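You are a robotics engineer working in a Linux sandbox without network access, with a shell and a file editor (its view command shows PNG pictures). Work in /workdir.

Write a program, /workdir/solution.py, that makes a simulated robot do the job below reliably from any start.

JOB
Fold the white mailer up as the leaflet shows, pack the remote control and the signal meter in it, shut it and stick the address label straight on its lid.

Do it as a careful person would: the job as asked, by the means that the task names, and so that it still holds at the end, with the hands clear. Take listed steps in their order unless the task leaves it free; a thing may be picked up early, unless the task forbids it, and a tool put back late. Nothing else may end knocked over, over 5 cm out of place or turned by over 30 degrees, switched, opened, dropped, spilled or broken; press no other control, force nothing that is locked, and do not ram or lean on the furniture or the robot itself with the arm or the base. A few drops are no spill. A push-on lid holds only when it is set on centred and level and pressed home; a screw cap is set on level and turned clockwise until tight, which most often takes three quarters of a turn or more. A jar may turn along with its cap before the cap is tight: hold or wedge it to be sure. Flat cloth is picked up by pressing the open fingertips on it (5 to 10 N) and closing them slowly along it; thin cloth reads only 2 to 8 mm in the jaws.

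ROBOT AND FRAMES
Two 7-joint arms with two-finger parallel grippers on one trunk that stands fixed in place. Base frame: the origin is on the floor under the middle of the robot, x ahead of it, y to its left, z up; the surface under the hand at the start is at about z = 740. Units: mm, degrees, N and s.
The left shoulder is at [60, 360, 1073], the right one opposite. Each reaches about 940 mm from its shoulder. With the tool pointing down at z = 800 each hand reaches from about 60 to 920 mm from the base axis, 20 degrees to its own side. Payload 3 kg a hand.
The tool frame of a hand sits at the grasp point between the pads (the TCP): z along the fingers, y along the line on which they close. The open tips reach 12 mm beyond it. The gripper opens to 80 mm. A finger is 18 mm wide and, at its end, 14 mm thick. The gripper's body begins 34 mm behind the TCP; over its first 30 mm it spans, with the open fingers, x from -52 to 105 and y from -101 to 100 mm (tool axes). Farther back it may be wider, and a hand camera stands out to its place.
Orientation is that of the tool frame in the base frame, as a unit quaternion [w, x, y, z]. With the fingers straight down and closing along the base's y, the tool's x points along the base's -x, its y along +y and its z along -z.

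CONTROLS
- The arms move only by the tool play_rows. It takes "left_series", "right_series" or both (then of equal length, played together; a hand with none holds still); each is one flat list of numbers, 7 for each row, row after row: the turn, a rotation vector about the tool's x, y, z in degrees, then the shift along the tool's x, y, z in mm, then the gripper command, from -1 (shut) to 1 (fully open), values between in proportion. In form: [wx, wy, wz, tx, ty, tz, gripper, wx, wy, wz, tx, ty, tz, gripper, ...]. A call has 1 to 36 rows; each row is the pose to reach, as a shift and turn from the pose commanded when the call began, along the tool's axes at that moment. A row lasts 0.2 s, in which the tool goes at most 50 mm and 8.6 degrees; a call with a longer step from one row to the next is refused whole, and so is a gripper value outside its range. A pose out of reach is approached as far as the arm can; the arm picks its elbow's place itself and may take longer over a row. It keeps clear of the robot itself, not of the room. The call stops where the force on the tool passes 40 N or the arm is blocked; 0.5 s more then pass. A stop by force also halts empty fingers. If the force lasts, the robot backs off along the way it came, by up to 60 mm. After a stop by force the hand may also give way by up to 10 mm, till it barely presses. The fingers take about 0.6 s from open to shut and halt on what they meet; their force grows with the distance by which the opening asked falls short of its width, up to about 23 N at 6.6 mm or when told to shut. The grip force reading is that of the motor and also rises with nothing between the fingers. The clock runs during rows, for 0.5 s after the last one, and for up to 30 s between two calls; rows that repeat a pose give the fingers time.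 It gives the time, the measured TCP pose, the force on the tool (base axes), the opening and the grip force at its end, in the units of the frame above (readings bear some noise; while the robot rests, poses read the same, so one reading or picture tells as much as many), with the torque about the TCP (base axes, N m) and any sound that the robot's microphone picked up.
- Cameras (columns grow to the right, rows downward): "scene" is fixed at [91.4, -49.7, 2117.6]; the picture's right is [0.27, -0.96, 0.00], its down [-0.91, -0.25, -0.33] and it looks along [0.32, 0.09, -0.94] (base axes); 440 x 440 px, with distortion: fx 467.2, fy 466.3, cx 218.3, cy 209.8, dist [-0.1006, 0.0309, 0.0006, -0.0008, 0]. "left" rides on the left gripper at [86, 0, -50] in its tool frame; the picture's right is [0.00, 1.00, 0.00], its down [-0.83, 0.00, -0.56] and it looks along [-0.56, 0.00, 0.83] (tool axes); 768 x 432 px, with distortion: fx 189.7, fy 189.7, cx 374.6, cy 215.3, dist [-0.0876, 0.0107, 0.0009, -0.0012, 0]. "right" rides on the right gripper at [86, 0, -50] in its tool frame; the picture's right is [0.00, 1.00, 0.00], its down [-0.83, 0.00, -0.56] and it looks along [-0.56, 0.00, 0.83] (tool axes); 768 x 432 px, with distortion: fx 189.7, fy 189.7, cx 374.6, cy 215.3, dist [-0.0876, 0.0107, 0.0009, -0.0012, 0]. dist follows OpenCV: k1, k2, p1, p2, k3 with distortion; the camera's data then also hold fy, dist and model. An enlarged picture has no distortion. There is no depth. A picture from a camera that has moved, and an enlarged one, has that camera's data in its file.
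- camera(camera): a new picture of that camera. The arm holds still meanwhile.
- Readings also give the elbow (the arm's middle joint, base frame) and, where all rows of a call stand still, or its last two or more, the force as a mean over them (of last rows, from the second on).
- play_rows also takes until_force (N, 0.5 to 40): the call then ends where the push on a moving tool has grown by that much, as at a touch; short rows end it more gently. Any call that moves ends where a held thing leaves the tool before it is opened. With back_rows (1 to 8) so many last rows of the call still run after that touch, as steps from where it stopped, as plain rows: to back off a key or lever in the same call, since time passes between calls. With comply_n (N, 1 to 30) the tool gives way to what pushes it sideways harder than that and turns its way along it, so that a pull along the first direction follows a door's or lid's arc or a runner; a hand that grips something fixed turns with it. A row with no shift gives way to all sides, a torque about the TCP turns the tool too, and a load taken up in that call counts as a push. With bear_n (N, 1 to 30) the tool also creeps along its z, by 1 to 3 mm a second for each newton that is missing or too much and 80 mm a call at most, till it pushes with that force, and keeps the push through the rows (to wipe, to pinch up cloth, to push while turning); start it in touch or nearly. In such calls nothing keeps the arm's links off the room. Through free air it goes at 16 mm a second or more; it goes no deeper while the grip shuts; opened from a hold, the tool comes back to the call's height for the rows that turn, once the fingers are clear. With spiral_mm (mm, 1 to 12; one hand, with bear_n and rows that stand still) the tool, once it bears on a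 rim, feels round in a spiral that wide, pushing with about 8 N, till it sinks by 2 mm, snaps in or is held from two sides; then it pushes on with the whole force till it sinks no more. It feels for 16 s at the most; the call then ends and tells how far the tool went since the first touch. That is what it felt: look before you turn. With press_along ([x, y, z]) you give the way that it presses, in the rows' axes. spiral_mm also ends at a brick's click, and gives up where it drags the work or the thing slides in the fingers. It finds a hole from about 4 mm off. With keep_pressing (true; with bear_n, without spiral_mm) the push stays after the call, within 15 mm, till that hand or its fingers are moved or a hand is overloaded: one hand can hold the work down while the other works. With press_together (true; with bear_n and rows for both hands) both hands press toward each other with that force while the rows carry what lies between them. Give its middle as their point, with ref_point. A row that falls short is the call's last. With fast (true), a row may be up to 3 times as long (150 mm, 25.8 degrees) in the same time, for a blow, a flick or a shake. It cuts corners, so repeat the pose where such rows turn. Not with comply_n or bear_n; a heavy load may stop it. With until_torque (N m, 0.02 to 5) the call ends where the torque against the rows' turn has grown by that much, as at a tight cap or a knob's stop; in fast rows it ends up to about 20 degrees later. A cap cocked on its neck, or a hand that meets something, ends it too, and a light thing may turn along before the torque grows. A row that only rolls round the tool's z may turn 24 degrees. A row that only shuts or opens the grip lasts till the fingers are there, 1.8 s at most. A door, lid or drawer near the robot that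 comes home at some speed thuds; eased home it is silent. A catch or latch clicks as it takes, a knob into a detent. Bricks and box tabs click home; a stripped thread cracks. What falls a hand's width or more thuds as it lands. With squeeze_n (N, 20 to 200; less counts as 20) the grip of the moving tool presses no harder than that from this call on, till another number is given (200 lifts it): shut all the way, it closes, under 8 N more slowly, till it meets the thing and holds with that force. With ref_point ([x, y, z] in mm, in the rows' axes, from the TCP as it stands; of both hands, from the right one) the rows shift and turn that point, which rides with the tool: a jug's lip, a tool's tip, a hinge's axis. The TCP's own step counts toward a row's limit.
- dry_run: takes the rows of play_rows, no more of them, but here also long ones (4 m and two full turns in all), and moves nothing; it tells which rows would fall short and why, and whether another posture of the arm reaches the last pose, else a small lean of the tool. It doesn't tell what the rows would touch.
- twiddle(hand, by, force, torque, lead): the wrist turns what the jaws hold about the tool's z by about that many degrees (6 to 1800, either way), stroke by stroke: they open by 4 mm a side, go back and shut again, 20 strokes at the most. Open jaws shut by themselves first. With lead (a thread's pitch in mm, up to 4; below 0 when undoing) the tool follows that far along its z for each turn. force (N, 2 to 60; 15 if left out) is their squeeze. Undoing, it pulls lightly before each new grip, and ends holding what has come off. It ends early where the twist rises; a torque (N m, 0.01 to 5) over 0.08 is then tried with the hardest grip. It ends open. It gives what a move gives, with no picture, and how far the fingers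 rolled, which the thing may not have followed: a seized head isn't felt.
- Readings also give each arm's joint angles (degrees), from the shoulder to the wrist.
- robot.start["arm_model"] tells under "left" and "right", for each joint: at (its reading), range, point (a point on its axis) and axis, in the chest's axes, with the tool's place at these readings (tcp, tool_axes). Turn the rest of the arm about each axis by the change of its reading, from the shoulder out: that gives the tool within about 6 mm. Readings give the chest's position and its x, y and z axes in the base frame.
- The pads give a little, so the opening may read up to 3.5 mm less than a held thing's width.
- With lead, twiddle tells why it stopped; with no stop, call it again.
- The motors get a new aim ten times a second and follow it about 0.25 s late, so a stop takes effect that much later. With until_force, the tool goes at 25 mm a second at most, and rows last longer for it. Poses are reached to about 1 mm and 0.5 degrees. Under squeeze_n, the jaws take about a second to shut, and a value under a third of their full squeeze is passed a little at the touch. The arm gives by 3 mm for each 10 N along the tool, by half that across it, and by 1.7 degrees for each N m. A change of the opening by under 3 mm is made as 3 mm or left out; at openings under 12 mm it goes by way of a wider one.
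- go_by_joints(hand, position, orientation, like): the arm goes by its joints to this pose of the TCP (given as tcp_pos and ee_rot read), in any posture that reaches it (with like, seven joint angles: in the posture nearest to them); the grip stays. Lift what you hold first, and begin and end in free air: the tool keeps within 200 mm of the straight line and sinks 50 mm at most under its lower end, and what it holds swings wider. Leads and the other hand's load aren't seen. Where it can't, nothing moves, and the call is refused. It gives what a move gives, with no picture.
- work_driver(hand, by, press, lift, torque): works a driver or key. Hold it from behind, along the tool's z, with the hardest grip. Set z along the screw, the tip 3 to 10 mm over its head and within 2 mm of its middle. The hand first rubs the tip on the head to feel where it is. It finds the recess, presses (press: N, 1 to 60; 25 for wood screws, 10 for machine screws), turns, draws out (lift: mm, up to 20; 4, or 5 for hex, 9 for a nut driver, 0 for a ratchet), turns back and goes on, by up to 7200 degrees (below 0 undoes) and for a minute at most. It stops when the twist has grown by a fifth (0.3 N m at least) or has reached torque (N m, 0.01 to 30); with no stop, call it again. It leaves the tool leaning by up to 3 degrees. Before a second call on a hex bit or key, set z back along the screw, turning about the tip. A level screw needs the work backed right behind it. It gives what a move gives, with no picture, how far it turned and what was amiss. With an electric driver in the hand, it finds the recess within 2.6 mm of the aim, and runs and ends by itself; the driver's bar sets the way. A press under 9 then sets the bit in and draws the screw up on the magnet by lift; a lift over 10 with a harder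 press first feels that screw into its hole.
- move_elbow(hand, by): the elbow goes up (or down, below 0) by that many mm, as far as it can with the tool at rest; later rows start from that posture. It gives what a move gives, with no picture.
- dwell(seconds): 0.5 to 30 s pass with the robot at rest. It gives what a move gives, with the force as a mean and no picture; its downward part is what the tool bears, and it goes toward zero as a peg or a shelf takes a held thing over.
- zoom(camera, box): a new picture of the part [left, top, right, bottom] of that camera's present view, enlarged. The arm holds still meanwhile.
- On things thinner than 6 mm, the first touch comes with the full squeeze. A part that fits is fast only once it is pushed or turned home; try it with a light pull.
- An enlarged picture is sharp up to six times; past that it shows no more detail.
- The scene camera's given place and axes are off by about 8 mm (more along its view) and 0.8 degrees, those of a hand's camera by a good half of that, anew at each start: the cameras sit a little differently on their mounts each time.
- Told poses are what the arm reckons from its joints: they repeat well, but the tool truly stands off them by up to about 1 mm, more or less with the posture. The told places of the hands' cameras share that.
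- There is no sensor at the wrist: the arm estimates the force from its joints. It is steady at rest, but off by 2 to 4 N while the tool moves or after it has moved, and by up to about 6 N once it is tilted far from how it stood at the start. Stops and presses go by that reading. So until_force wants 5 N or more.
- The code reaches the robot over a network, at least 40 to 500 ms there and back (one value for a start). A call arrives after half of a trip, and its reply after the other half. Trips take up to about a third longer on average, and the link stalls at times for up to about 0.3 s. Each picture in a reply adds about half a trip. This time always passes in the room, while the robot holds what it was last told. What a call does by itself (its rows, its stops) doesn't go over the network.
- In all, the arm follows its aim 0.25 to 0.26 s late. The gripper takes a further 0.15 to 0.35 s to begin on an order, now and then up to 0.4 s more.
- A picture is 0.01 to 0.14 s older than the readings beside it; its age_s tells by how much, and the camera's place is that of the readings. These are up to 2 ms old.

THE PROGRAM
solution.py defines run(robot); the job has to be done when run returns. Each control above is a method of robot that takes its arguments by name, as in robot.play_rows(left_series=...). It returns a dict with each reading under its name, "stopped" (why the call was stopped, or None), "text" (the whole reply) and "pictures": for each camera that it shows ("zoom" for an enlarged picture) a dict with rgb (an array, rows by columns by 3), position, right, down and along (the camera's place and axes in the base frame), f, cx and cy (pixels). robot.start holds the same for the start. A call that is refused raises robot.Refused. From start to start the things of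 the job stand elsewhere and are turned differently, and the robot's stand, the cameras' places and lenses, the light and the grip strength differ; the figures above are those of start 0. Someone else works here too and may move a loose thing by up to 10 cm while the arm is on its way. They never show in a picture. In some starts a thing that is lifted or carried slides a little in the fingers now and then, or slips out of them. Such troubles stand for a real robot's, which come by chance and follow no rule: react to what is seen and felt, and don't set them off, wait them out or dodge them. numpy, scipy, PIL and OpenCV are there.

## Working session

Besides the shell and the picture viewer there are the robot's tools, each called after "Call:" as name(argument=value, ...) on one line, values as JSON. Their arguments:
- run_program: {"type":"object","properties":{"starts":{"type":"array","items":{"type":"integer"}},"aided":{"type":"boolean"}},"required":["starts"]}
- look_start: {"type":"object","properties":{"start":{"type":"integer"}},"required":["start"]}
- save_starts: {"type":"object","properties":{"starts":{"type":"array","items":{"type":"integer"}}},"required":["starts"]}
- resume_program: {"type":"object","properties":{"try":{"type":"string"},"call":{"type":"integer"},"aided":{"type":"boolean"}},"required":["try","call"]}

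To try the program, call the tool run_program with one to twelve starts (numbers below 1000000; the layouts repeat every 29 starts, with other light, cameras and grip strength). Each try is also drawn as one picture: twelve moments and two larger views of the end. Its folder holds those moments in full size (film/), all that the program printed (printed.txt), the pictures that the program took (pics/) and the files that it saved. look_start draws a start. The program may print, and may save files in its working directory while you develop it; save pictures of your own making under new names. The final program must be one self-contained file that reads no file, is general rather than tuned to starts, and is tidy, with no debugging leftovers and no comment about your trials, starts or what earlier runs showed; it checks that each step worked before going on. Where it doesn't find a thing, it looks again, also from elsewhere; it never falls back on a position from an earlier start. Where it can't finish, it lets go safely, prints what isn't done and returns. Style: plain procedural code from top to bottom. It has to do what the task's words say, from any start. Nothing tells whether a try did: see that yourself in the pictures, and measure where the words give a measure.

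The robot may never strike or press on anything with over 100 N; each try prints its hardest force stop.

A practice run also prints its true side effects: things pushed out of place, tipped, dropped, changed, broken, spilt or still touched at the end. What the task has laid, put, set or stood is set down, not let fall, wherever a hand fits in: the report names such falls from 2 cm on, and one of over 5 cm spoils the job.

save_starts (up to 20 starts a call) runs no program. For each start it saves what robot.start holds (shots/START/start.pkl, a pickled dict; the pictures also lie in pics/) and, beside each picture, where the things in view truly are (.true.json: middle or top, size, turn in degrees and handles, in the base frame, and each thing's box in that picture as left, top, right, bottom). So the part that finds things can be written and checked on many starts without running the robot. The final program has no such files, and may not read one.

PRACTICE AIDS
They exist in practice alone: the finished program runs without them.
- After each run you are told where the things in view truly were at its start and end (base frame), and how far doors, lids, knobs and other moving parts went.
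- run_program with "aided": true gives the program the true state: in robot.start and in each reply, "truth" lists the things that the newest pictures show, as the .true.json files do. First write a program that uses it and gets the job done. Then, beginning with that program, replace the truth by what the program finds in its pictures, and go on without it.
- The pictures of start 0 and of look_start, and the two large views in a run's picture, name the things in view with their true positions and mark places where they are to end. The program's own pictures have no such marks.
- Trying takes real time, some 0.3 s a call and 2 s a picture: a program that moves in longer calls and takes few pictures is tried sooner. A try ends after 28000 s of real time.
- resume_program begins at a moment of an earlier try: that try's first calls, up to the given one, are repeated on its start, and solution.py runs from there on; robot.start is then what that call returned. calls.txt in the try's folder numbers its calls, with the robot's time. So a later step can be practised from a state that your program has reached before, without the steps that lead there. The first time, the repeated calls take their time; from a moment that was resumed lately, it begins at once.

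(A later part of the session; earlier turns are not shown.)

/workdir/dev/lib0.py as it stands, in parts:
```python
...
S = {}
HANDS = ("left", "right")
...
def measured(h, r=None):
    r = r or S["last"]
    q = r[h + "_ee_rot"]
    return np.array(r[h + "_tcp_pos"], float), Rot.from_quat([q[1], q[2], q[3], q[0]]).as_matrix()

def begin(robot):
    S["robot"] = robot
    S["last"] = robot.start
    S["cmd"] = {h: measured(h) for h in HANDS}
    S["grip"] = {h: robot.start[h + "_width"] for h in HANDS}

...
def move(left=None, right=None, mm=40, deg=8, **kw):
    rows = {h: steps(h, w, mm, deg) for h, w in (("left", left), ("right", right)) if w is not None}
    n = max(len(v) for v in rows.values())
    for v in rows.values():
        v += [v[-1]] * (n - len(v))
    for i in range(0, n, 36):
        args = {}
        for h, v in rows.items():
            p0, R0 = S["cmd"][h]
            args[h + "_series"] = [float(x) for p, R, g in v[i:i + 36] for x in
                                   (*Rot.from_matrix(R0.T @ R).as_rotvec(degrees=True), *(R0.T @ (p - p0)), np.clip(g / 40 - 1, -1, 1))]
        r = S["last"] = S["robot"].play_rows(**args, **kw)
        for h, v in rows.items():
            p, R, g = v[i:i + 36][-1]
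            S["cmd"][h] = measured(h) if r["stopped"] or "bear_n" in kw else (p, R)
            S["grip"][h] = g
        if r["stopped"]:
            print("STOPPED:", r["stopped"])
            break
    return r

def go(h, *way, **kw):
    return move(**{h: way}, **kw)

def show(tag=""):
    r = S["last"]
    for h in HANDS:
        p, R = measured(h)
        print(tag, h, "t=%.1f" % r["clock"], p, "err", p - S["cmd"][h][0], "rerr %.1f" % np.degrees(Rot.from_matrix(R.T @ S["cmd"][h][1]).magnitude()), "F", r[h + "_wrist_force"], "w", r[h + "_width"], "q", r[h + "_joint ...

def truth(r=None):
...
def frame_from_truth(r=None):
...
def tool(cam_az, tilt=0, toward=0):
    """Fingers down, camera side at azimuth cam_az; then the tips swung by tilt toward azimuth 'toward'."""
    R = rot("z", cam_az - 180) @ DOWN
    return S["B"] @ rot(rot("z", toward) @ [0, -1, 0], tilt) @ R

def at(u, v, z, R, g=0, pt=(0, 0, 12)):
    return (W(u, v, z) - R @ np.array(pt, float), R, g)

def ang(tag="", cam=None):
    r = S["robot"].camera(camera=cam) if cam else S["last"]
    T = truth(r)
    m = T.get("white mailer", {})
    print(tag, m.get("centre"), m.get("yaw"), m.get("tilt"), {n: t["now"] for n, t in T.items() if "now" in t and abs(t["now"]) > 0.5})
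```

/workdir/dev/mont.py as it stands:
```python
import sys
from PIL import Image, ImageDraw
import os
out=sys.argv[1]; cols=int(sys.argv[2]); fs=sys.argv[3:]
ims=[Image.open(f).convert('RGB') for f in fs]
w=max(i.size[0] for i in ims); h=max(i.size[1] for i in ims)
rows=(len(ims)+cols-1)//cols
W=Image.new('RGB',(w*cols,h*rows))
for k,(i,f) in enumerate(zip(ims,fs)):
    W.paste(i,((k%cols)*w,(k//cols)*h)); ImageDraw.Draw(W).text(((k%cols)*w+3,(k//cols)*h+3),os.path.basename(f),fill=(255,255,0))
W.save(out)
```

Call:
run_program(starts=[1], aided=true)

```text
start 1: the program ran to its end; ended at 20 s after 23 calls; force stops 0; side effects: mailer is still touched; picture: runs/006_start1/film.png
truly, at the start (base frame, mm): white mailer middle [376.0, -50.0, 741.0], turned -88.0 degrees; remote control middle [443.0, 286.0, 748.0], turned -112.0 degrees; white mailer inside top [380.0, -50.0, 743.0], turned -88.0 degrees; signal meter middle [667.0, 296.0, 748.0], turned -174.0 degrees; address label middle [560.0, -399.0, 815.0], turned -82.0 degrees; label feeder middle [601.0, -393.0, 777.0], turned -82.0 degrees; white mailer right lid wing middle [540.0, -151.0, 741.0], turned to 0.0 degrees (shut 90.0, open 0.0); white mailer right back ear middle [459.0, -162.0, 741.0], turned to 0.0 degrees (shut 90.0, open 0.0); leaflet middle [790.0, -65.0, 873.0], turned -85.0 degrees; white mailer right inner wall middle [381.0, -240.0, 741.0], turned to -0.0 degrees (shut 90.0, open 0.0); white mailer right wall top middle [380.0, -208.0, 741.0], turned to -0.0 degrees (shut 90.0, open 0.0); white mailer left lid wing middle [534.0, 61.0, 741.0], turned to 0.0 degrees (shut 90.0, open 0.0); white mailer right outer wall middle [380.0, -175.0, 741.0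], turned to -0.0 degrees (shut 90.0, open 0.0); white mailer tuck flap middle [612.0, -43.0, 741.0], turned to -0.0 degrees (shut 90.0, open 0.0); white mailer lid middle [537.0, -45.0, 741.0], turned to -0.0 degrees (shut 90.0, open 0.0); white mailer left back ear middle [453.0, 67.0, 741.0], turned to 0.0 degrees (shut 90.0, open 0.0)
truly, at the end (base frame, mm): white mailer middle [376.0, -50.0, 741.0], turned -88.0 degrees; remote control middle [443.0, 286.0, 748.0], turned -112.0 degrees; white mailer inside top [380.0, -50.0, 743.0], turned -88.0 degrees; signal meter middle [667.0, 296.0, 748.0], turned -174.0 degrees; white mailer right outer wall middle [380.0, -176.0, 742.0], turned to 0.0 degrees (shut 90.0, open 0.0); white mailer front wall middle [296.0, -52.0, 742.0], turned to 0.0 degrees (shut 90.0, open 0.0); white mailer back wall middle [458.0, -48.0, 741.0], turned to 0.0 degrees (shut 90.0, open 0.0); white mailer left inner wall middle [371.0, 140.0, 743.0], turned to 1.2 degrees (shut 90.0, open 0.0); white mailer left wall top middle [372.0, 108.0, 742.0], turned to 1.2 degrees (shut 90.0, open 0.0); white mailer right front ear middle [300.0, -167.0, 742.0], turned to 0.0 degrees (shut 90.0, open 0.0); white mailer right back ear middle [459.0, -163.0, 742.0], turned to 0.0 degrees (shut 90.0, open 0.0); white mailer left outer wall middle [373.0, 75.0, 742.0], turned to 0.1 degrees (shut 90.0, open 0.0); white mailer right wall top middle [381.0, -208.0, 742.0], turned to -0.0 degrees (shut 90.0, open 0.0); white mailer left back ear middle [453.0, 67.0, 742.0], turned to 0.0 degrees (shut 90.0, open 0.0); white mailer right inner wall middle [382.0, -240.0, 742.0], turned to -0.0 degrees (shut 90.0, open 0.0); white mailer left front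 ear middle [294.0, 63.0, 742.0], turned to 0.0 degrees (shut 90.0, open 0.0)
truly, parts that move: white mailer right lid wing turns from 90 (shut) to 0 (open) degrees: 0 at the start, 0 to 0 on the way, 0 at the end; white mailer right back ear turns from 90 (shut) to 0 (open) degrees: 0 at the start, 0 to 0 on the way, 0 at the end; white mailer right inner wall turns from 90 (shut) to 0 (open) degrees: -0 at the start, -0 to -0 on the way, -0 at the end; white mailer right wall top turns from 90 (shut) to 0 (open) degrees: -0 at the start, -0 to -0 on the way, -0 at the end; white mailer left lid wing turns from 90 (shut) to 0 (open) degrees: 0 at the start, 0 to 0 on the way, 0 at the end; white mailer right outer wall turns from 90 (shut) to 0 (open) degrees: -0 at the start, -0 to -0 on the way, 0 at the end; white mailer tuck flap turns from 90 (shut) to 0 (open) degrees: -0 at the start, -0 to -0 on the way, -0 at the end; white mailer lid turns from 90 (shut) to 0 (open) degrees: -0 at the start, -0 to -0 on the way, -0 at the end
 rerr 0.3 F [2.4, 7.9, 0.5] w 0.0 q [24.2, 19.7, 1.9, 155.9, -10.7, 4.5, -51.6]
 right t=11.5 [377.4 -90.6 755.3] err [ 0.3 -0.6  5.3] rerr 0.3 F [-4.2, -2.9, 13.7] w 0.0 q [30.5, 23.0, 5.9, 149.5, -18.3, 8.1, -37.3]
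3 [376.0, -50.0, 741.0] -88.0 0 {'left inner wall': 1.2, 'left wall top': 1.4, 'left outer wall': 1.5}
 left t=12.5 [395.7 174.1 765.4] err [ 0.6 -0.8 -0.2] rerr 0.2 F [0.2, -0.2, 1.0] w 0.0 q [23.5, 18.4, 3.0, 156.2, -10.3, 5.4, -51.9]
 right t=12.5 [377.4 -90.6 755.3] err [ 0.3 -0.6  5.3] rerr 0.3 F [-3.9, -2.6, 12.8] w 0.0 q [30.5, 23.0, 6.0, 149.5, -18.3, 8.1, -37.3]
6 [376.0, -50.0, 741.0] -88.0 0 {'left inner wall': 1.2, 'left wall top': 1.2}
 left t=13.6 [395.1 173.4 773.8] err [-0.  -0.4 -0.1] rerr 0.1 F [-0.1, 0.0, 0.8] w 0.0 q [22.7, 16.6, 4.0, 156.7, -9.8, 6.7, -52.2]
 right t=13.6 [377.4 -90.6 755.3] err [ 0.3 -0.6  5.3] rerr 0.3 F [-3.9, -2.7, 13.2] w 0.0 q [30.5, 23.0, 5.9, 149.5, -18.3, 8.1, -37.3]
10 [376.0, -50.0, 741.0] -88.0 0 {'left inner wall': 1.2, 'left wall top': 1.2}
 left t=14.9 [394.9 171.  783.7] err [-0.3 -0.5 -0.4] rerr 0.1 F [0.6, -0.1, 0.7] w 0.0 q [21.9, 14.6, 5.3, 157.0, -9.0, 8.5, -52.5]
 right t=14.9 [377.4 -90.6 755.3] err [ 0.3 -0.6  5.3] rerr 0.3 F [-3.9, -2.7, 13.3] w 0.0 q [30.5, 23.0, 5.9, 149.5, -18.3, 8.1, -37.3]
15 [376.0, -50.0, 741.0] -88.0 0 {'left inner wall': 1.2, 'left wall top': 1.2}
 left t=16.1 [395.1 167.9 793.9] err [-0.2 -0.4 -0.2] rerr 0.1 F [0.6, -0.8, 1.3] w 0.0 q [21.3, 12.5, 6.6, 157.3, -8.0, 10.3, -52.9]
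 right t=16.1 [377.4 -90.6 755.3] err [ 0.3 -0.6  5.3] rerr 0.3 F [-4.1, -2.8, 13.6] w 0.0 q [30.5, 23.0, 5.9, 149.5, -18.3, 8.1, -37.3]
20 [376.0, -50.0, 741.0] -88.0 0 {'left inner wall': 1.2, 'left wall top': 1.2}
 left t=17.8 [395.6 159.  812.9] err [ 0.1 -0.5 -0.2] rerr 0.1 F [0.3, -0.8, 0.5] w 0.0 q [20.8, 9.0, 8.8, 157.1, -5.7, 14.0, -53.5]
 right t=17.8 [377.4 -90.6 755.3] err [ 0.3 -0.6  5.3] rerr 0.3 F [-4.7, -2.5, 14.4] w 0.0 q [30.5, 23.0, 5.9, 149.5, -18.3, 8.1, -37.3]
30 [376.0, -50.0, 741.0] -88.0 0 {'left inner wall': 1.2, 'left wall top': 1.2}
 left t=19.9 [396.2 139.9 837.7] err [ 0.2 -0.5 -0.3] rerr 0.2 F [-0.2, 0.1, 0.8] w 0.0 q [21.5, 5.2, 11.0, 155.8, -3.1, 19.0, -53.1]
 right t=19.9 [377.5 -90.5 755.3] err [ 0.4 -0.5  5.3] rerr 0.3 F [-3.7, -2.3, 13.0] w 0.0 q [30.5, 23.0, 5.9, 149.5, -18.3, 8.1, -37.3]
45 [376.0, -50.0, 741.0] -88.0 0 {'left inner wall': 1.2, 'left wall top': 1.2}
 [376.0, -50.0, 741.0] -88.0 0 {'left inner wall': 1.2, 'left wall top': 1.2}
```

```bash
cd /workdir; head -c 3000 runs/006_start1/printed.txt;  python3 dev/mont.py pics/m.png 2 $(ls runs/006_start1/pics/*.png | grep -v 000_ | head -4)
```

```text
frame [376. -50. 741.] -88.49256424122504
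 left t=4.3 [394.  184.8 768. ] err [-0.8 -0.8  1. ] rerr 0.2 F [-1.0, -0.7, 1.7] w 0.0 q [22.1, 17.5, 3.1, 157.4, -10.3, 5.1, -53.3]
 right t=4.3 [376.5 -89.6 767.4] err [-0.6  0.4  0.4] rerr 0.2 F [-0.6, 0.5, 0.3] w 0.0 q [29.3, 20.7, 7.6, 150.2, -17.1, 9.8, -38.1]
STOPPED: stopped in row 6 (right hand): the force on the tool changed by as much as was asked; the commanded pose now lies on the row's line, as far along as the tool got
 left t=6.1 [394.5 185.4 767.2] err [-0.3 -0.2  0.2] rerr 0.1 F [-0.2, -1.0, 1.4] w 0.0 q [22.1, 17.6, 3.0, 157.4, -10.3, 5.0, -53.3]
 right t=6.1 [377.2 -90.3 755.5] err [0. 0. 0.] rerr 0.0 F [-1.9, 0.7, 1.6] w 0.0 q [30.5, 23.0, 6.1, 149.5, -18.1, 8.2, -37.3]
clock: 6.1
left_tcp_pos: [394.5, 185.4, 767.2]
left_ee_rot: [0.001, 0.698, 0.716, 0.0]
left_wrist_force: [-0.2, -1.0, 1.4]
left_wrist_torque: [0.27, 0.0, 0.26]
left_width: 0.0
left_finger_force: 31.7
left_joint angles: [22.1, 17.6, 3.0, 157.4, -10.3, 5.0, -53.3]
left_elbow: [220.0, 291.2, 1348.9]
ri
STOPPED: stopped in row 7 (left hand): the force on the tool changed by as much as was asked; the commanded pose now lies on the row's line, as far along as the tool got
 left t=8.1 [394.  185.6 752.4] err [0. 0. 0.] rerr 0.0 F [-1.3, 0.4, 4.4] w 0.0 q [23.5, 20.9, 1.4, 156.5, -11.0, 2.6, -52.6]
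 right t=8.1 [377.2 -90.2 755.5] err [0.  0.1 0. ] rerr 0.0 F [-2.5, 0.9, 1.9] w 0.0 q [30.5, 23.0, 6.0, 149.5, -18.2, 8.2, -37.3]
 left t=8.9 [394.8 185.5 752.2] err [-0.  -0.1 -0.8] rerr 0.1 F [-0.1, -0.5, 0.5] w 0.0 q [23.4, 21.0, 1.5, 156.3, -11.0, 2.7, -52.7]
 right t=8.9 [377.3 -90.2 755.3] err [ 0.2 -0.2  5.3] rerr 0.1 F [-4.5, -2.2, 13.7] w 0.0 q [30.6, 23.0, 5.9, 149.5, -18.3, 8.0, -37.2]
 [376.0, -50.0, 741.0] -88.0 0 {}
 left t=10.4 [396.  177.9 753.2] err [0.9 2.3 0.2] rerr 0.2 F [-0.7, 8.1, 2.8] w 0.0 q [24.4, 21.0, 1.6, 155.6, -10.7, 3.5, -51.6]
 right t=10.4 [377.4 -90.5 755.3] err [ 0.3 -0.5  5.3] rerr 0.3 F [-4.3, -2.5, 13.4] w 0.0 q [30.5, 23.0, 6.0, 149.5, -18.2, 8.1, -37.2]
push [376.0, -50.0, 741.0] -89.0 0 {}
 left t=11.5 [395.8 177.6 758.9] err [ 0.7  2.2 -0.4] rerr 0.3 F [2.4, 7.9, 0.5] w 0.0 q [24.2, 19.7, 1.9, 155.9, -10.7, 4.5, -51.6]
 right t=11.5 [377.4 -90.6 755.3] err [ 0.3 -0.6  5.3] rerr 0.3 F [-4.2, -2.9, 13.7] w 0.0 q [30.5, 23.0, 5.9, 149.5, -18.3, 8.1, -37.3]
3 [376.0, -50.0, 741.0] -88.0 0 {'left inner wall': 1.2, 'left wall top': 1.4, 'left outer wall': 1.5}
 left t=12.5 [395.7 174.1 765.4] err [ 0.6 -0.8 -0.2] rerr 0.2 F [0.2, -0.2, 1.0] w 0.0 q [23.5, 18.4, 3.0, 156.2, -10.3, 5.4, -51.9]
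 right t=12.5 [377.4 -90.6 755.3] err [ 0.3 -0.6  5.3] rerr 0.3 F [-3.9, -2.6, 12.8] w 0.0 q [30.5, 23.0, 6.0, 149.5, -18.3, 8.1, -37.3]
6 [376.0, -50.0, 741.0] -88.0 0 {'left inner wall': 1.2, 'left wall top': 1.2}
 left t=13.6 [395.1 173.4 773.8] err [-0.  -0.4 -0.1] rerr 0.1 F [-0.1, 0.0, 0.8] w 0.0 q [22.7, 16.6, 4.0, 156.7, -9.8, 6.7, -52.2]
 right t=13.6 [377.4 -90.6 755.3] err [ 0.3 -0.6  5.3] rerr 0.
```

View /workdir/pics/m.png

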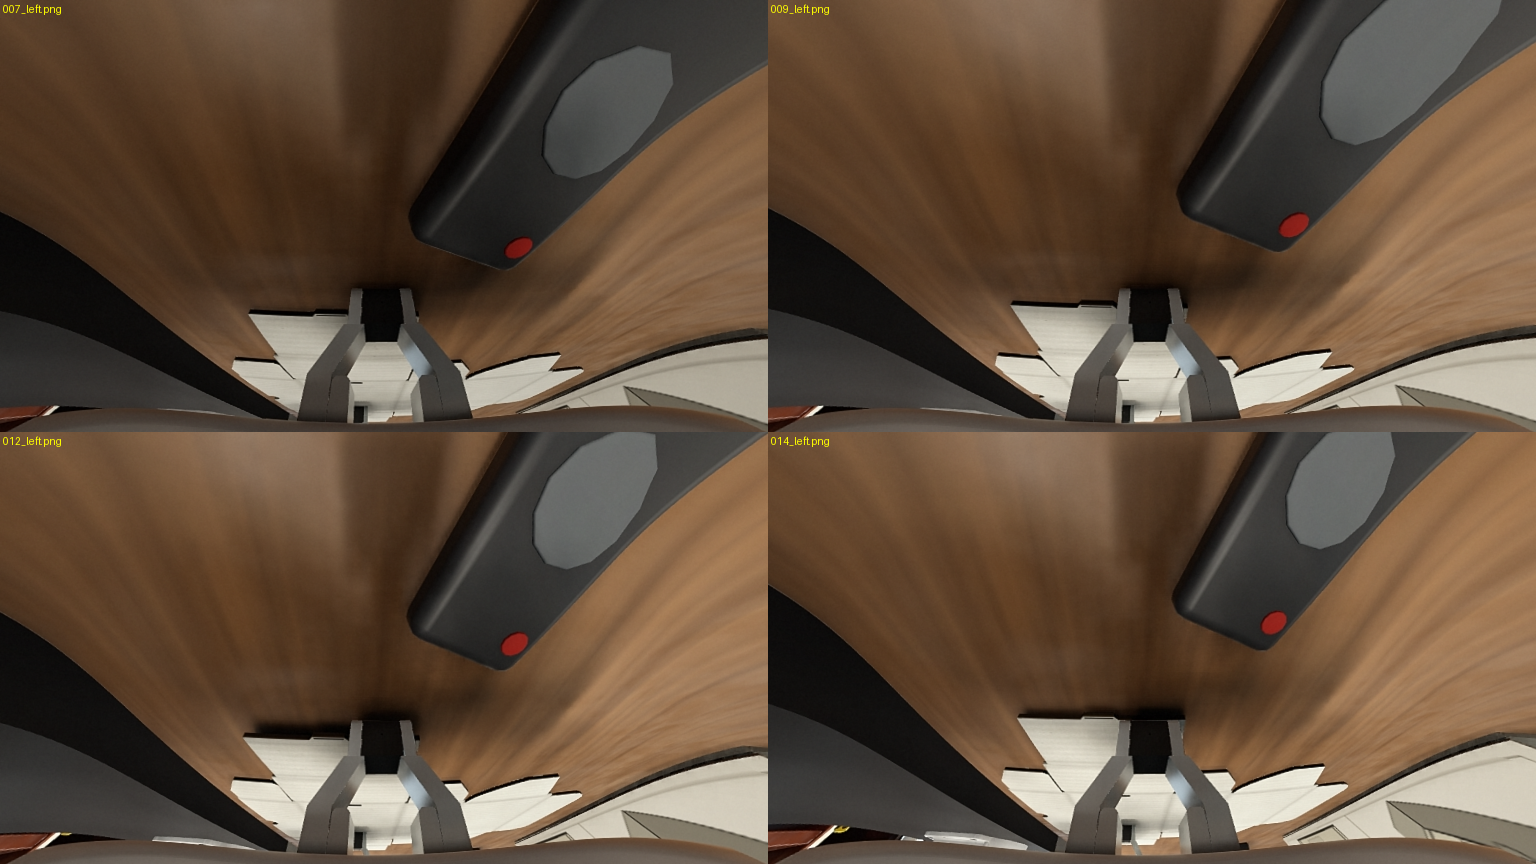

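```bash
cd /workdir/dev; python3 - <<'EOF'
s=open('lib0.py').read()
s=s.replace('''def show(tag=""):
    r = S["last"]
    for h in HANDS:
        p, R = measured(h)
        print(tag, h, "t=%.1f" % r["clock"], p, "err", p - S["cmd"][h][0], "rerr %.1f" % np.degrees(Rot.from_matrix(R.T @ S["cmd"][h][1]).magnitude()), "F", r[h + "_wrist_force"], "w", r[h + "_width"], "q", r[h + "_joint angles"])
''','''def show(tag="", hands=HANDS, q=False):
    r = S["last"]
    for h in hands:
        p, R = measured(h)
        B, O = S.get("B", np.eye(3)), S.get("O", 0)
        print(tag, h[0], "t=%.0f" % r["clock"], "tip", B.T @ (p + 12 * R[:, 2] - O), "err", B.T @ (p - S["cmd"][h][0]), "re %.1f" % np.degrees(Rot.from_matrix(R.T @ S["cmd"][h][1]).magnitude()), "F", B.T @ r[h + "_wrist_force"], "w", r[h + "_width"], np.round(r[h + "_joint angles"]).astype(int) if q else "")
''').replace('print("STOPPED:", r["stopped"])','print("STOPPED:", r["stopped"][:90])')
open('lib0.py','w').write(s)
EOF
cat > e3.py <<'EOF'
def run(robot):
    begin(robot)
    frame_from_truth()
    Rr = tool(-90); Rl = tool(-90)
    move(left=[at(-240, 25, 150, Rl)], right=[at(60, 0, 150, Rr)])
    move(left=[at(-240, 25, 10, Rl)], right=[at(60, 0, 10, Rr)]); show(q=True)
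    move(left=[at(-240, 25, 0.3, Rl)], right=[at(60, 0, -2, Rr)], mm=4); show()
    r = go("left", at(-217 - 14 + 2, 25, 0.3, Rl), mm=3); show("", ["left"]); ang("push", "left")
    for a in (3, 6, 10, 15, 20, 30, 45):
        L = 121.2 - 2
        r = go("left", at(-95.8 - L * np.cos(np.radians(a)) - 14, 25, 0.3 + L * np.sin(np.radians(a)), Rl), mm=5); show("", ["left"]); ang(a, "left")
    go("left", at(-240, 25, 100, Rl))
    ang("", "left")
EOF
cat lib0.py e3.py > ../solution.py
```

```text
(no output)
```

Call:
run_program(starts=[1], aided=true)

```text
start 1: the program ran to its end; ended at 17 s after 21 calls; force stops 0; side effects: mailer is still touched; picture: runs/007_start1/film.png
truly, at the start (base frame, mm): white mailer middle [376.0, -50.0, 741.0], turned -88.0 degrees; remote control middle [443.0, 286.0, 748.0], turned -112.0 degrees; white mailer inside top [380.0, -50.0, 743.0], turned -88.0 degrees; signal meter middle [667.0, 296.0, 748.0], turned -174.0 degrees; address label middle [560.0, -399.0, 815.0], turned -82.0 degrees; label feeder middle [601.0, -393.0, 777.0], turned -82.0 degrees; white mailer right lid wing middle [540.0, -151.0, 741.0], turned to 0.0 degrees (shut 90.0, open 0.0); white mailer right back ear middle [459.0, -162.0, 741.0], turned to 0.0 degrees (shut 90.0, open 0.0); leaflet middle [790.0, -65.0, 873.0], turned -85.0 degrees; white mailer right inner wall middle [381.0, -240.0, 741.0], turned to -0.0 degrees (shut 90.0, open 0.0); white mailer right wall top middle [380.0, -208.0, 741.0], turned to -0.0 degrees (shut 90.0, open 0.0); white mailer left lid wing middle [534.0, 61.0, 741.0], turned to 0.0 degrees (shut 90.0, open 0.0); white mailer right outer wall middle [380.0, -175.0, 741.0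], turned to -0.0 degrees (shut 90.0, open 0.0); white mailer tuck flap middle [612.0, -43.0, 741.0], turned to -0.0 degrees (shut 90.0, open 0.0); white mailer lid middle [537.0, -45.0, 741.0], turned to -0.0 degrees (shut 90.0, open 0.0); white mailer left back ear middle [453.0, 67.0, 741.0], turned to 0.0 degrees (shut 90.0, open 0.0)
truly, at the end (base frame, mm): white mailer middle [376.0, -51.0, 741.0], turned -88.0 degrees; remote control middle [443.0, 286.0, 748.0], turned -112.0 degrees; white mailer inside top [380.0, -51.0, 743.0], turned -88.0 degrees; signal meter middle [667.0, 296.0, 748.0], turned -174.0 degrees; address label middle [560.0, -399.0, 815.0], turned -82.0 degrees; white mailer right outer wall middle [380.0, -176.0, 742.0], turned to 0.0 degrees (shut 90.0, open 0.0); white mailer right front ear middle [300.0, -168.0, 742.0], turned to 0.0 degrees (shut 90.0, open 0.0); white mailer right back ear middle [459.0, -163.0, 742.0], turned to 0.0 degrees (shut 90.0, open 0.0); white mailer right wall top middle [381.0, -209.0, 742.0], turned to -0.0 degrees (shut 90.0, open 0.0); white mailer front wall middle [296.0, -53.0, 742.0], turned to 0.0 degrees (shut 90.0, open 0.0); white mailer back wall middle [458.0, -48.0, 741.0], turned to 0.0 degrees (shut 90.0, open 0.0); white mailer left inner wall middle [371.0, 140.0, 743.0], turned to 0.3 degrees (shut 90.0, open 0.0); white mailer right inner wall middle [382.0, -241.0, 742.0], turned to -0.0 degrees (shut 90.0, open 0.0); white mailer left wall top middle [372.0, 108.0, 742.0], turned to 0.2 degrees (shut 90.0, open 0.0); white mailer left outer wall middle [373.0, 75.0, 742.0], turned to 0.8 degrees (shut 90.0, open 0.0); white mailer right lid wing middle [540.0, -152.0, 742.0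], turned to 0.0 degrees (shut 90.0, open 0.0)
truly, parts that move: white mailer right lid wing turns from 90 (shut) to 0 (open) degrees: 0 at the start, 0 to 0 on the way, 0 at the end; white mailer right back ear turns from 90 (shut) to 0 (open) degrees: 0 at the start, 0 to 0 on the way, 0 at the end; white mailer right inner wall turns from 90 (shut) to 0 (open) degrees: -0 at the start, -0 to -0 on the way, -0 at the end; white mailer right wall top turns from 90 (shut) to 0 (open) degrees: -0 at the start, -0 to -0 on the way, -0 at the end; white mailer left lid wing turns from 90 (shut) to 0 (open) degrees: 0 at the start, 0 to 0 on the way, 0 at the end; white mailer right outer wall turns from 90 (shut) to 0 (open) degrees: -0 at the start, -0 to -0 on the way, 0 at the end; white mailer tuck flap turns from 90 (shut) to 0 (open) degrees: -0 at the start, -0 to -0 on the way, -0 at the end; white mailer lid turns from 90 (shut) to 0 (open) degrees: -0 at the start, -0 to -0 on the way, -0 at the end
frame [376. -50. 741.] -88.49256424122504
 l t=4 tip [-239.9   24.9    9.5] err [ 0.1 -0.1 -0.5] re 0.2 F [0.4 0.1 1.2] w 0.0 [ 20  19   3 157 -15   4  39]
 r t=4 tip [60.2  0.4  9.6] err [ 0.1  0.4 -0.4] re 0.2 F [-0.2 -1.2 -0.3] w 0.0 [ 27  21   7 152 -19   8  51]
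 l t=5 tip [-240.2   24.2    0.5] err [-0.2 -0.8  0.2] re 0.2 F [ 0.3 -1.   1.6] w 0.0 
 r t=5 tip [60.1  0.4  3.3] err [0.  0.4 5.3] re 0.2 F [ 2.7 -4.6 15.3] w 0.0 
 l t=6 tip [-231.3   25.2    1.1] err [-2.2  0.2  0.8] re 0.3 F [-7.3  1.1  1.9] w 0.0 
push [376.0, -50.0, 741.0] -89.0 0 {}
 l t=7 tip [-230.4   24.4    6.1] err [-1.5 -0.6 -0.4] re 0.3 F [-6.5  0.7  0.4] w 0.0 
3 [376.0, -51.0, 741.0] -88.0 0 {'left inner wall': 1.2, 'left wall top': 1.4, 'left outer wall': 1.1}
 l t=8 tip [-230.    24.6   12.2] err [-1.6 -0.3 -0.6] re 0.3 F [-5.5  0.5  0.9] w 0.0 
6 [376.0, -51.0, 741.0] -88.0 0 {'left inner wall': 3.1, 'left wall top': 3.4, 'left outer wall': 2.1}
 l t=10 tip [-228.3   24.6   21.1] err [-1.  -0.4  0.1] re 0.3 F [-5.8  0.5  0.7] w 0.0 
10 [376.0, -51.0, 741.0] -88.0 0 {'left inner wall': 6.6, 'left wall top': 6.9, 'left outer wall': 3.0}
 l t=11 tip [-225.4   25.    31.4] err [-0.5  0.   0.2] re 0.2 F [-4.4  1.8  2.1] w 0.0 
15 [376.0, -51.0, 741.0] -88.0 0 {'left inner wall': 8.7, 'left wall top': 9.2, 'left outer wall': 5.7}
 l t=12 tip [-222.1   25.    41.2] err [-0.3 -0.   0.1] re 0.2 F [-3.   2.   1.6] w 0.0 
20 [376.0, -51.0, 741.0] -88.0 0 {'left inner wall': 10.3, 'left wall top': 11.0, 'left outer wall': 9.2}
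 l t=14 tip [-212.2   25.    60.1] err [ 0.8 -0.   0.2] re 0.3 F [-0.3  0.1  0.4] w 0.0 
30 [376.0, -51.0, 741.0] -88.0 0 {'left outer wall': 0.8}
 l t=16 tip [-193.7   24.1   85.1] err [ 0.4 -0.9  0.5] re 0.3 F [0.8 1.  1. ] w 0.0 
45 [376.0, -51.0, 741.0] -88.0 0 {'left outer wall': 0.8}
 [376.0, -51.0, 741.0] -88.0 0 {'left outer wall': 0.8}
```

```bash
cd /workdir/dev; cat > e4.py <<'EOF'
def run(robot):
    begin(robot)
    frame_from_truth()
    Rr = tool(0); Rl = tool(180)
    U = -55
    move(left=[at(U, -135, 150, Rl)], right=[at(70, 25, 150, Rr)])
    move(left=[at(U, -135, 10, Rl)], right=[at(70, 25, 10, Rr)]); show(q=True)
    move(left=[at(U, -135, 0.3, Rl)], right=[at(70, 25, -2, Rr)], mm=4); show()
    r = go("left", at(U, -110.5 - 14 + 1.5, 0.3, Rl), mm=3); show("", ["left"])
    L = 59 - 1.5
    for a in (5, 10, 20, 30, 40, 50, 60):
        r = go("left", at(U, -51.5 - L * np.cos(np.radians(a)) - 14, 0.3 + L * np.sin(np.radians(a)) - a / 30, Rl), mm=3); show("", ["left"]); ang(a, "left")
    go("left", at(U, -51.5 - 14 - 12, 40, Rl), mm=4); show("", ["left"]); ang("in", "left")
    for a in (90, 105, 120, 135):
        z = 30
        go("left", at(U, -51.5 - 14 - 1.5 + z * np.tan(np.radians(a - 90)), z, Rl), mm=4); show("", ["left"]); ang(a, "left")
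        go("left", at(U, -51.5 - 14 - 58, z - 10, Rl), mm=8); ang("released", "left")
    robot.dwell(seconds=10); ang("later", "left")
    ang("", "scene")
EOF
cat lib0.py e4.py > ../solution.py
```

```text
(no output)
```

Call:
run_program(starts=[1], aided=true)

```text
start 1: the program ran to its end; ended at 55 s after 39 calls; force stops 0; side effects: mailer is still touched; picture: runs/008_start1/film.png
truly, at the start (base frame, mm): white mailer middle [376.0, -50.0, 741.0], turned -88.0 degrees; remote control middle [443.0, 286.0, 748.0], turned -112.0 degrees; white mailer inside top [380.0, -50.0, 743.0], turned -88.0 degrees; signal meter middle [667.0, 296.0, 748.0], turned -174.0 degrees; address label middle [560.0, -399.0, 815.0], turned -82.0 degrees; label feeder middle [601.0, -393.0, 777.0], turned -82.0 degrees; white mailer right lid wing middle [540.0, -151.0, 741.0], turned to 0.0 degrees (shut 90.0, open 0.0); white mailer right back ear middle [459.0, -162.0, 741.0], turned to 0.0 degrees (shut 90.0, open 0.0); leaflet middle [790.0, -65.0, 873.0], turned -85.0 degrees; white mailer right inner wall middle [381.0, -240.0, 741.0], turned to -0.0 degrees (shut 90.0, open 0.0); white mailer right wall top middle [380.0, -208.0, 741.0], turned to -0.0 degrees (shut 90.0, open 0.0); white mailer left lid wing middle [534.0, 61.0, 741.0], turned to 0.0 degrees (shut 90.0, open 0.0); white mailer right outer wall middle [380.0, -175.0, 741.0], turned to -0.0 degrees (shut 90.0, open 0.0); white mailer tuck flap middle [612.0, -43.0, 741.0], turned to -0.0 degrees (shut 90.0, open 0.0); white mailer lid middle [537.0, -45.0, 741.0], turned to -0.0 degrees (shut 90.0, open 0.0); white mailer left back ear middle [453.0, 67.0, 741.0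], turned to 0.0 degrees (shut 90.0, open 0.0)
truly, at the end (base frame, mm): white mailer middle [377.0, -49.0, 741.0], turned -88.0 degrees; white mailer inside top [381.0, -49.0, 743.0], turned -88.0 degrees; signal meter middle [667.0, 296.0, 748.0], turned -174.0 degrees; white mailer right outer wall middle [380.0, -175.0, 741.0], turned to 0.0 degrees (shut 90.0, open 0.0); white mailer right back ear middle [459.0, -162.0, 742.0], turned to 0.0 degrees (shut 90.0, open 0.0); white mailer front wall middle [296.0, -51.0, 742.0], turned to 0.0 degrees (shut 90.0, open 0.0); white mailer left front ear middle [294.0, 64.0, 742.0], turned to -0.0 degrees (shut 90.0, open 0.0); white mailer right wall top middle [381.0, -208.0, 742.0], turned to -0.0 degrees (shut 90.0, open 0.0); white mailer back wall middle [458.0, -47.0, 741.0], turned to 0.0 degrees (shut 90.0, open 0.0); white mailer right front ear middle [300.0, -166.0, 742.0], turned to 0.0 degrees (shut 90.0, open 0.0); white mailer right inner wall middle [382.0, -239.0, 742.0], turned to -0.0 degrees (shut 90.0, open 0.0); white mailer right lid wing middle [540.0, -151.0, 741.0], turned to 0.0 degrees (shut 90.0, open 0.0); white mailer left outer wall middle [373.0, 76.0, 742.0], turned to -0.0 degrees (shut 90.0, open 0.0); white mailer lid middle [537.0, -45.0, 742.0], turned to -0.0 degrees (shut 90.0, open 0.0); white mailer left wall top middle [372.0, 109.0, 742.0], turned to -0.0 degrees (shut 90.0, open 0.0); white mailer left inner wall middle [372.0, 141.0, 742.0], turned to -0.0 degrees (shut 90.0, open 0.0)
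truly, parts that move: white mailer right lid wing turns from 90 (shut) to 0 (open) degrees: 0 at the start, 0 to 0 on the way, 0 at the end; white mailer right back ear turns from 90 (shut) to 0 (open) degrees: 0 at the start, 0 to 0 on the way, 0 at the end; white mailer right inner wall turns from 90 (shut) to 0 (open) degrees: -0 at the start, -0 to -0 on the way, -0 at the end; white mailer right wall top turns from 90 (shut) to 0 (open) degrees: -0 at the start, -0 to -0 on the way, -0 at the end; white mailer left lid wing turns from 90 (shut) to 0 (open) degrees: 0 at the start, 0 to 0 on the way, 0 at the end; white mailer right outer wall turns from 90 (shut) to 0 (open) degrees: -0 at the start, -0 to -0 on the way, 0 at the end; white mailer tuck flap turns from 90 (shut) to 0 (open) degrees: -0 at the start, -0 to -0 on the way, -0 at the end; white mailer lid turns from 90 (shut) to 0 (open) degrees: -0 at the start, -0 to -0 on the way, -0 at the end
frame [376. -50. 741.] -88.49256424122504
 l t=5 tip [ -54.3 -135.9   10.3] err [ 0.7 -0.8  0.3] re 0.3 F [-0.4  0.2  1.9] w 0.0 [ 46  21  12 152 -27   8  -5]
 r t=5 tip [70.  25.  10.5] err [-0.  -0.   0.5] re 0.3 F [-1.  -1.4 -0.6] w 0.0 [ 26  22   6 150 -15   9 -45]
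 l t=6 tip [ -54.7 -135.9    0.6] err [ 0.3 -0.8  0.3] re 0.3 F [0.  0.2 1.5] w 0.0 
 r t=6 tip [70.4 25.   3.3] err [ 0.4 -0.   5.3] re 0.2 F [ 2.  -5.  16.8] w 0.0 
 l t=7 tip [ -54.4 -123.6    1.1] err [ 0.6 -0.5  0.8] re 0.3 F [-0.  -0.7  1. ] w 0.0 
 l t=8 tip [ -54.4 -122.7    5.3] err [0.6 0.1 0.2] re 0.2 F [-0.3  0.5  1. ] w 0.0 
5 [376.0, -50.0, 741.0] -89.0 0 {}
 l t=9 tip [ -54.4 -122.7   10.6] err [ 0.6 -0.6  0.6] re 0.2 F [-0.2  1.   0.1] w 0.0 
10 [376.0, -50.0, 741.0] -89.0 0 {}
 l t=11 tip [ -54.6 -120.3   19.6] err [ 0.4 -0.8  0.3] re 0.2 F [ 0.2 -0.3  1.5] w 0.0 
20 [376.0, -50.0, 741.0] -89.0 0 {}
 l t=12 tip [ -54.9 -115.8   27.9] err [ 0.  -0.5 -0.1] re 0.3 F [-0.7  0.1  0.7] w 0.0 
30 [376.0, -50.0, 741.0] -89.0 0 {}
 l t=14 tip [ -54.8 -110.4   36.5] err [ 0.2 -0.8  0.6] re 0.2 F [0.5 0.5 0.1] w 0.0 
40 [376.0, -50.0, 741.0] -89.0 0 {}
 l t=15 tip [ -54.4 -103.1   42.9] err [ 0.6 -0.5  0.2] re 0.3 F [-0.3 -0.5  0.8] w 0.0 
50 [377.0, -49.0, 741.0] -89.0 0 {}
 l t=17 tip [-54.8 -94.6  49. ] err [ 0.2 -0.3  0.9] re 0.3 F [-0.  -1.4  1.8] w 0.0 
60 [377.0, -49.0, 741.0] -89.0 0 {}
 l t=18 tip [-54.8 -77.6  40.1] err [ 0.1 -0.1  0.1] re 0.3 F [-0.4  0.1  2. ] w 0.0 
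in [377.0, -49.0, 741.0] -89.0 0 {}
 l t=20 tip [-54.5 -67.5  30.4] err [ 0.5 -0.5  0.4] re 0.3 F [ 0.7 -0.7  0.7] w 0.0 
90 [377.0, -49.0, 741.0] -89.0 0 {}
released [377.0, -49.0, 741.0] -89.0 0 {}
 l t=26 tip [-54.6 -58.8  30.6] err [0.3 0.2 0.6] re 0.3 F [-0.5  0.2  1.6] w 0.0 
105 [377.0, -49.0, 741.0] -88.0 0 {}
released [377.0, -49.0, 741.0] -88.0 0 {}
 l t=33 tip [-54.3 -50.   30.7] err [ 0.7 -0.3  0.7] re 0.3 F [-0.3  0.4  1.1] w 0.0 
120 [377.0, -49.0, 741.0] -88.0 0 {}
released [377.0, -49.0, 741.0] -88.0 0 {}
 l t=41 tip [-54.8 -37.2  29.9] err [ 0.2 -0.2 -0.1] re 0.3 F [-0.1 -0.8  1.6] w 0.0 
135 [377.0, -49.0, 741.0] -88.0 0 {}
released [377.0, -49.0, 741.0] -88.0 0 {}
later [377.0, -49.0, 741.0] -88.0 0 {}
 [377.0, -49.0, 741.0] -88.0 0 {}
```

```bash
cd /workdir/dev; cat >> lib0.py <<'EOF'

def tip(h):
    p, R = measured(h)
    return S["B"].T @ (p + 12 * R[:, 2] - S["O"])
EOF
cat > e4.py <<'EOF'
def run(robot):
    begin(robot)
    frame_from_truth()
    Rr = tool(0); Rl = tool(180)
    U = -55
    move(left=[at(U, -135, 150, Rl)], right=[at(70, 25, 150, Rr)])
    move(left=[at(U, -135, 10, Rl)], right=[at(70, 25, 10, Rr)]); show(q=True)
    move(left=[at(U, -130, 0., Rl)], right=[at(70, 25, -3, Rr)], mm=4); show()
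    r = go("left", at(U, -110.5 - 14 + 10, 0., Rl), mm=1, until_force=5); show("", ["left"])
    off = -tip("left")[1] - 110.5
    print("off", off)
    L = 59 - 2
    for a in (0, 5, 10, 20, 30, 40, 50, 60):
        r = go("left", at(U, -51.5 - L * np.cos(np.radians(a)) - off, L * np.sin(np.radians(a)) - a / 30, Rl), mm=3); show("", ["left"]); ang(a, "left")
    go("left", at(U, -51.5 - 14 - 12, 40, Rl), mm=4); show("", ["left"]); ang("in", "left")
    for a in (90, 105, 120, 135):
        z = 30
        go("left", at(U, -51.5 - 14 - 1.5 + z * np.tan(np.radians(a - 90)), z, Rl), mm=4); show("", ["left"]); ang(a, "left")
        go("left", at(U, -51.5 - 14 - 58, z - 10, Rl), mm=8); ang("released", "left")
    robot.dwell(seconds=10); ang("later", "left")
    ang("", "scene")
EOF
cat lib0.py e4.py > ../solution.py
```

```text
(no output)
```

Call:
run_program(starts=[1], aided=true)

```text
start 1: the program ran to its end; ended at 57 s after 41 calls; force stops 0; side effects: mailer is still touched; picture: runs/009_start1/film.png
truly, at the start (base frame, mm): white mailer middle [376.0, -50.0, 741.0], turned -88.0 degrees; remote control middle [443.0, 286.0, 748.0], turned -112.0 degrees; white mailer inside top [380.0, -50.0, 743.0], turned -88.0 degrees; signal meter middle [667.0, 296.0, 748.0], turned -174.0 degrees; address label middle [560.0, -399.0, 815.0], turned -82.0 degrees; label feeder middle [601.0, -393.0, 777.0], turned -82.0 degrees; white mailer right lid wing middle [540.0, -151.0, 741.0], turned to 0.0 degrees (shut 90.0, open 0.0); white mailer right back ear middle [459.0, -162.0, 741.0], turned to 0.0 degrees (shut 90.0, open 0.0); leaflet middle [790.0, -65.0, 873.0], turned -85.0 degrees; white mailer right inner wall middle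 [381.0, -240.0, 741.0], turned to -0.0 degrees (shut 90.0, open 0.0); white mailer right wall top middle [380.0, -208.0, 741.0], turned to -0.0 degrees (shut 90.0, open 0.0); white mailer left lid wing middle [534.0, 61.0, 741.0], turned to 0.0 degrees (shut 90.0, open 0.0); white mailer right outer wall middle [380.0, -175.0, 741.0], turned to -0.0 degrees (shut 90.0, open 0.0); white mailer tuck flap middle [612.0, -43.0, 741.0], turned to -0.0 degrees (shut 90.0, open 0.0); white mailer lid middle [537.0, -45.0, 741.0], turned to -0.0 degrees (shut 90.0, open 0.0); white mailer left back ear middle [453.0, 67.0, 741.0], turned to 0.0 degrees (shut 90.0, open 0.0)
truly, at the end (base frame, mm): white mailer middle [379.0, -49.0, 741.0], turned -89.0 degrees; white mailer inside top [383.0, -49.0, 743.0], turned -89.0 degrees; signal meter middle [667.0, 296.0, 748.0], turned -174.0 degrees; white mailer right outer wall middle [382.0, -175.0, 742.0], turned to 0.0 degrees (shut 90.0, open 0.0); white mailer right back ear middle [461.0, -162.0, 742.0], turned to 0.0 degrees (shut 90.0, open 0.0); white mailer front wall middle [298.0, -51.0, 742.0], turned to 0.0 degrees (shut 90.0, open 0.0); white mailer left front ear middle [297.0, 64.0, 742.0], turned to 0.0 degrees (shut 90.0, open 0.0); white mailer right wall top middle [383.0, -208.0, 742.0], turned to -0.0 degrees (shut 90.0, open 0.0); white mailer back wall middle [460.0, -47.0, 741.0], turned to -0.0 degrees (shut 90.0, open 0.0); white mailer right front ear middle [302.0, -166.0, 742.0], turned to 0.0 degrees (shut 90.0, open 0.0); white mailer right inner wall middle [384.0, -239.0, 742.0], turned to -0.0 degrees (shut 90.0, open 0.0); white mailer right lid wing middle [542.0, -151.0, 742.0], turned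 to 0.0 degrees (shut 90.0, open 0.0); white mailer left outer wall middle [376.0, 76.0, 742.0], turned to 0.0 degrees (shut 90.0, open 0.0); white mailer lid middle [539.0, -45.0, 741.0], turned to 0.0 degrees (shut 90.0, open 0.0); white mailer left wall top middle [375.0, 109.0, 742.0], turned to -0.0 degrees (shut 90.0, open 0.0); white mailer left inner wall middle [374.0, 141.0, 742.0], turned to -0.0 degrees (shut 90.0, open 0.0)
truly, parts that move: white mailer right lid wing turns from 90 (shut) to 0 (open) degrees: 0 at the start, 0 to 0 on the way, 0 at the end; white mailer right back ear turns from 90 (shut) to 0 (open) degrees: 0 at the start, 0 to 0 on the way, 0 at the end; white mailer right inner wall turns from 90 (shut) to 0 (open) degrees: -0 at the start, -0 to -0 on the way, -0 at the end; white mailer right wall top turns from 90 (shut) to 0 (open) degrees: -0 at the start, -0 to -0 on the way, -0 at the end; white mailer left lid wing turns from 90 (shut) to 0 (open) degrees: 0 at the start, 0 to 0 on the way, 0 at the end; white mailer right outer wall turns from 90 (shut) to 0 (open) degrees: -0 at the start, -0 to -0 on the way, 0 at the end; white mailer tuck flap turns from 90 (shut) to 0 (open) degrees: -0 at the start, -0 to -0 on the way, -0 at the end; white mailer lid turns from 90 (shut) to 0 (open) degrees: -0 at the start, -0 to -0 on the way, 0 at the end
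frame [376. -50. 741.] -88.49256424122504
 l t=5 tip [ -54.3 -135.9   10.3] err [ 0.7 -0.8  0.3] re 0.3 F [-0.4  0.2  1.9] w 0.0 [ 46  21  12 152 -27   8  -5]
 r t=5 tip [70.  25.  10.5] err [-0.  -0.   0.5] re 0.3 F [-1.  -1.4 -0.6] w 0.0 [ 26  22   6 150 -15   9 -45]
 l t=6 tip [ -54.7 -130.6    0.5] err [ 0.2 -0.5  0.5] re 0.3 F [-0.4  0.   1.4] w 0.0 
 r t=6 tip [70.4 24.9  3.3] err [ 0.4 -0.1  6.3] re 0.2 F [ 2.4 -4.8 16.7] w 0.0 
STOPPED: stopped in row 9 (left hand): the force on the tool changed by as much as was asked; the c
 l t=8 tip [ -54.4 -123.6    0.6] err [0. 0. 0.] re 0.0 F [-0.4 -0.2  1.6] w 0.0 
off 13.063643852843086
 l t=9 tip [ -55.1 -121.6    0.2] err [-0.  -0.1  0.2] re 0.5 F [-1.6 -0.6  2.8] w 0.0 
0 [378.0, -50.0, 741.0] -89.0 0 {}
 l t=10 tip [ -55.3 -121.6    4.5] err [-0.2 -0.3 -0.3] re 0.5 F [-0.3  0.6  1.4] w 0.0 
5 [378.0, -50.0, 741.0] -89.0 0 {}
 l t=11 tip [ -55.  -120.8    8.9] err [ 0.1 -0.2 -0.7] re 0.5 F [-0.  -0.1  0.3] w 0.0 
10 [378.0, -50.0, 741.0] -89.0 0 {}
 l t=13 tip [ -54.9 -117.8   18.7] err [ 0.2  0.2 -0.1] re 0.5 F [ 0.2 -0.1  1.3] w 0.0 
20 [378.0, -50.0, 741.0] -89.0 0 {}
 l t=14 tip [ -55.3 -113.5   27. ] err [-0.2  0.3 -0.5] re 0.5 F [ 0.4 -0.   1.6] w 0.0 
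30 [378.0, -50.0, 741.0] -89.0 0 {}
 l t=16 tip [ -54.8 -108.3   35.1] err [ 0.2 -0.2 -0.2] re 0.5 F [-0.2  0.7  1.1] w 0.0 
40 [378.0, -50.0, 741.0] -89.0 0 {}
 l t=17 tip [ -55.1 -101.1   41.6] err [-0.1  0.  -0.4] re 0.5 F [-0.1  0.1  1.2] w 0.0 
50 [378.0, -50.0, 741.0] -89.0 0 {}
 l t=19 tip [-55.7 -93.   46.9] err [-0.7 -0.  -0.5] re 0.5 F [0.2 0.4 1.8] w 0.0 
60 [378.0, -50.0, 741.0] -89.0 0 {}
 l t=21 tip [-55.4 -77.2  39.9] err [-0.4  0.2 -0.1] re 0.5 F [-0.3 -0.1  2.1] w 0.0 
in [378.0, -49.0, 741.0] -89.0 0 {}
 l t=22 tip [-55.1 -66.8  29.4] err [-0.1  0.1 -0.6] re 0.5 F [ 1.4 -0.1  1.9] w 0.0 
90 [378.0, -49.0, 741.0] -89.0 0 {}
released [378.0, -49.0, 741.0] -89.0 0 {}
 l t=28 tip [-54.8 -59.   29.7] err [ 0.2 -0.1 -0.3] re 0.5 F [-0.2 -0.6  0.3] w 0.0 
105 [379.0, -49.0, 741.0] -89.0 0 {}
released [379.0, -49.0, 741.0] -89.0 0 {}
 l t=35 tip [-55.4 -49.8  30.3] err [-0.3 -0.2  0.3] re 0.5 F [-1.  -0.5  1.4] w 0.0 
120 [379.0, -49.0, 741.0] -89.0 0 {}
released [379.0, -49.0, 741.0] -89.0 0 {}
 l t=43 tip [-55.3 -37.2  30.4] err [-0.2 -0.3  0.4] re 0.5 F [ 0.3 -0.4  1.1] w 0.0 
135 [379.0, -49.0, 741.0] -89.0 0 {}
released [379.0, -49.0, 741.0] -89.0 0 {}
later [379.0, -49.0, 741.0] -89.0 0 {}
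 [379.0, -49.0, 741.0] -89.0 0 {}
```

```bash
cd /workdir/dev; cat > e4.py <<'EOF'
def run(robot):
    begin(robot)
    frame_from_truth()
    Rr = tool(90, 35, -90); Rl = tool(180)
    U = -25
    move(left=[at(U - 100, -135, 150, Rl)], right=[at(0, 35, 150, Rr, 80)])
    move(left=[at(U, -135, 10, Rl)], right=[at(0, 35, 15, Rr, 80)]); show(q=True)
    move(left=[at(U, -130, 0., Rl)], right=[at(0, 35, 2, Rr, 80)], mm=4); show()
    r = go("left", at(U, -110.5 - 14 + 10, 0., Rl), mm=1, until_force=5); show("", ["left"])
    off = -tip("left")[1] - 110.5
    print("off", off)
    L = 59 - 2
    for a in (0, 5, 10, 20, 30, 40, 50, 60):
        r = go("left", at(U, -51.5 - L * np.cos(np.radians(a)) - off, L * np.sin(np.radians(a)) - a / 30, Rl), mm=3); show("", ["left"]); ang(a, "left")
    go("left", at(U, -51.5 - 14 - 12, 40, Rl), mm=4); show("", ["left"]); ang("in", "left")
    for a in (90, 105, 120, 135):
        z = 30
        go("left", at(U, -51.5 - 14 - 1.5 + z * np.tan(np.radians(a - 90)), z, Rl), mm=4); show("", ["left"]); ang(a, "left")
        go("left", at(U, -51.5 - 14 - 58, z - 10, Rl), mm=8); ang("released", "left")
    robot.dwell(seconds=10); ang("later", "left")
    ang("", "scene")
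EOF
cat lib0.py e4.py > ../solution.py
```

```text
(no output)
```

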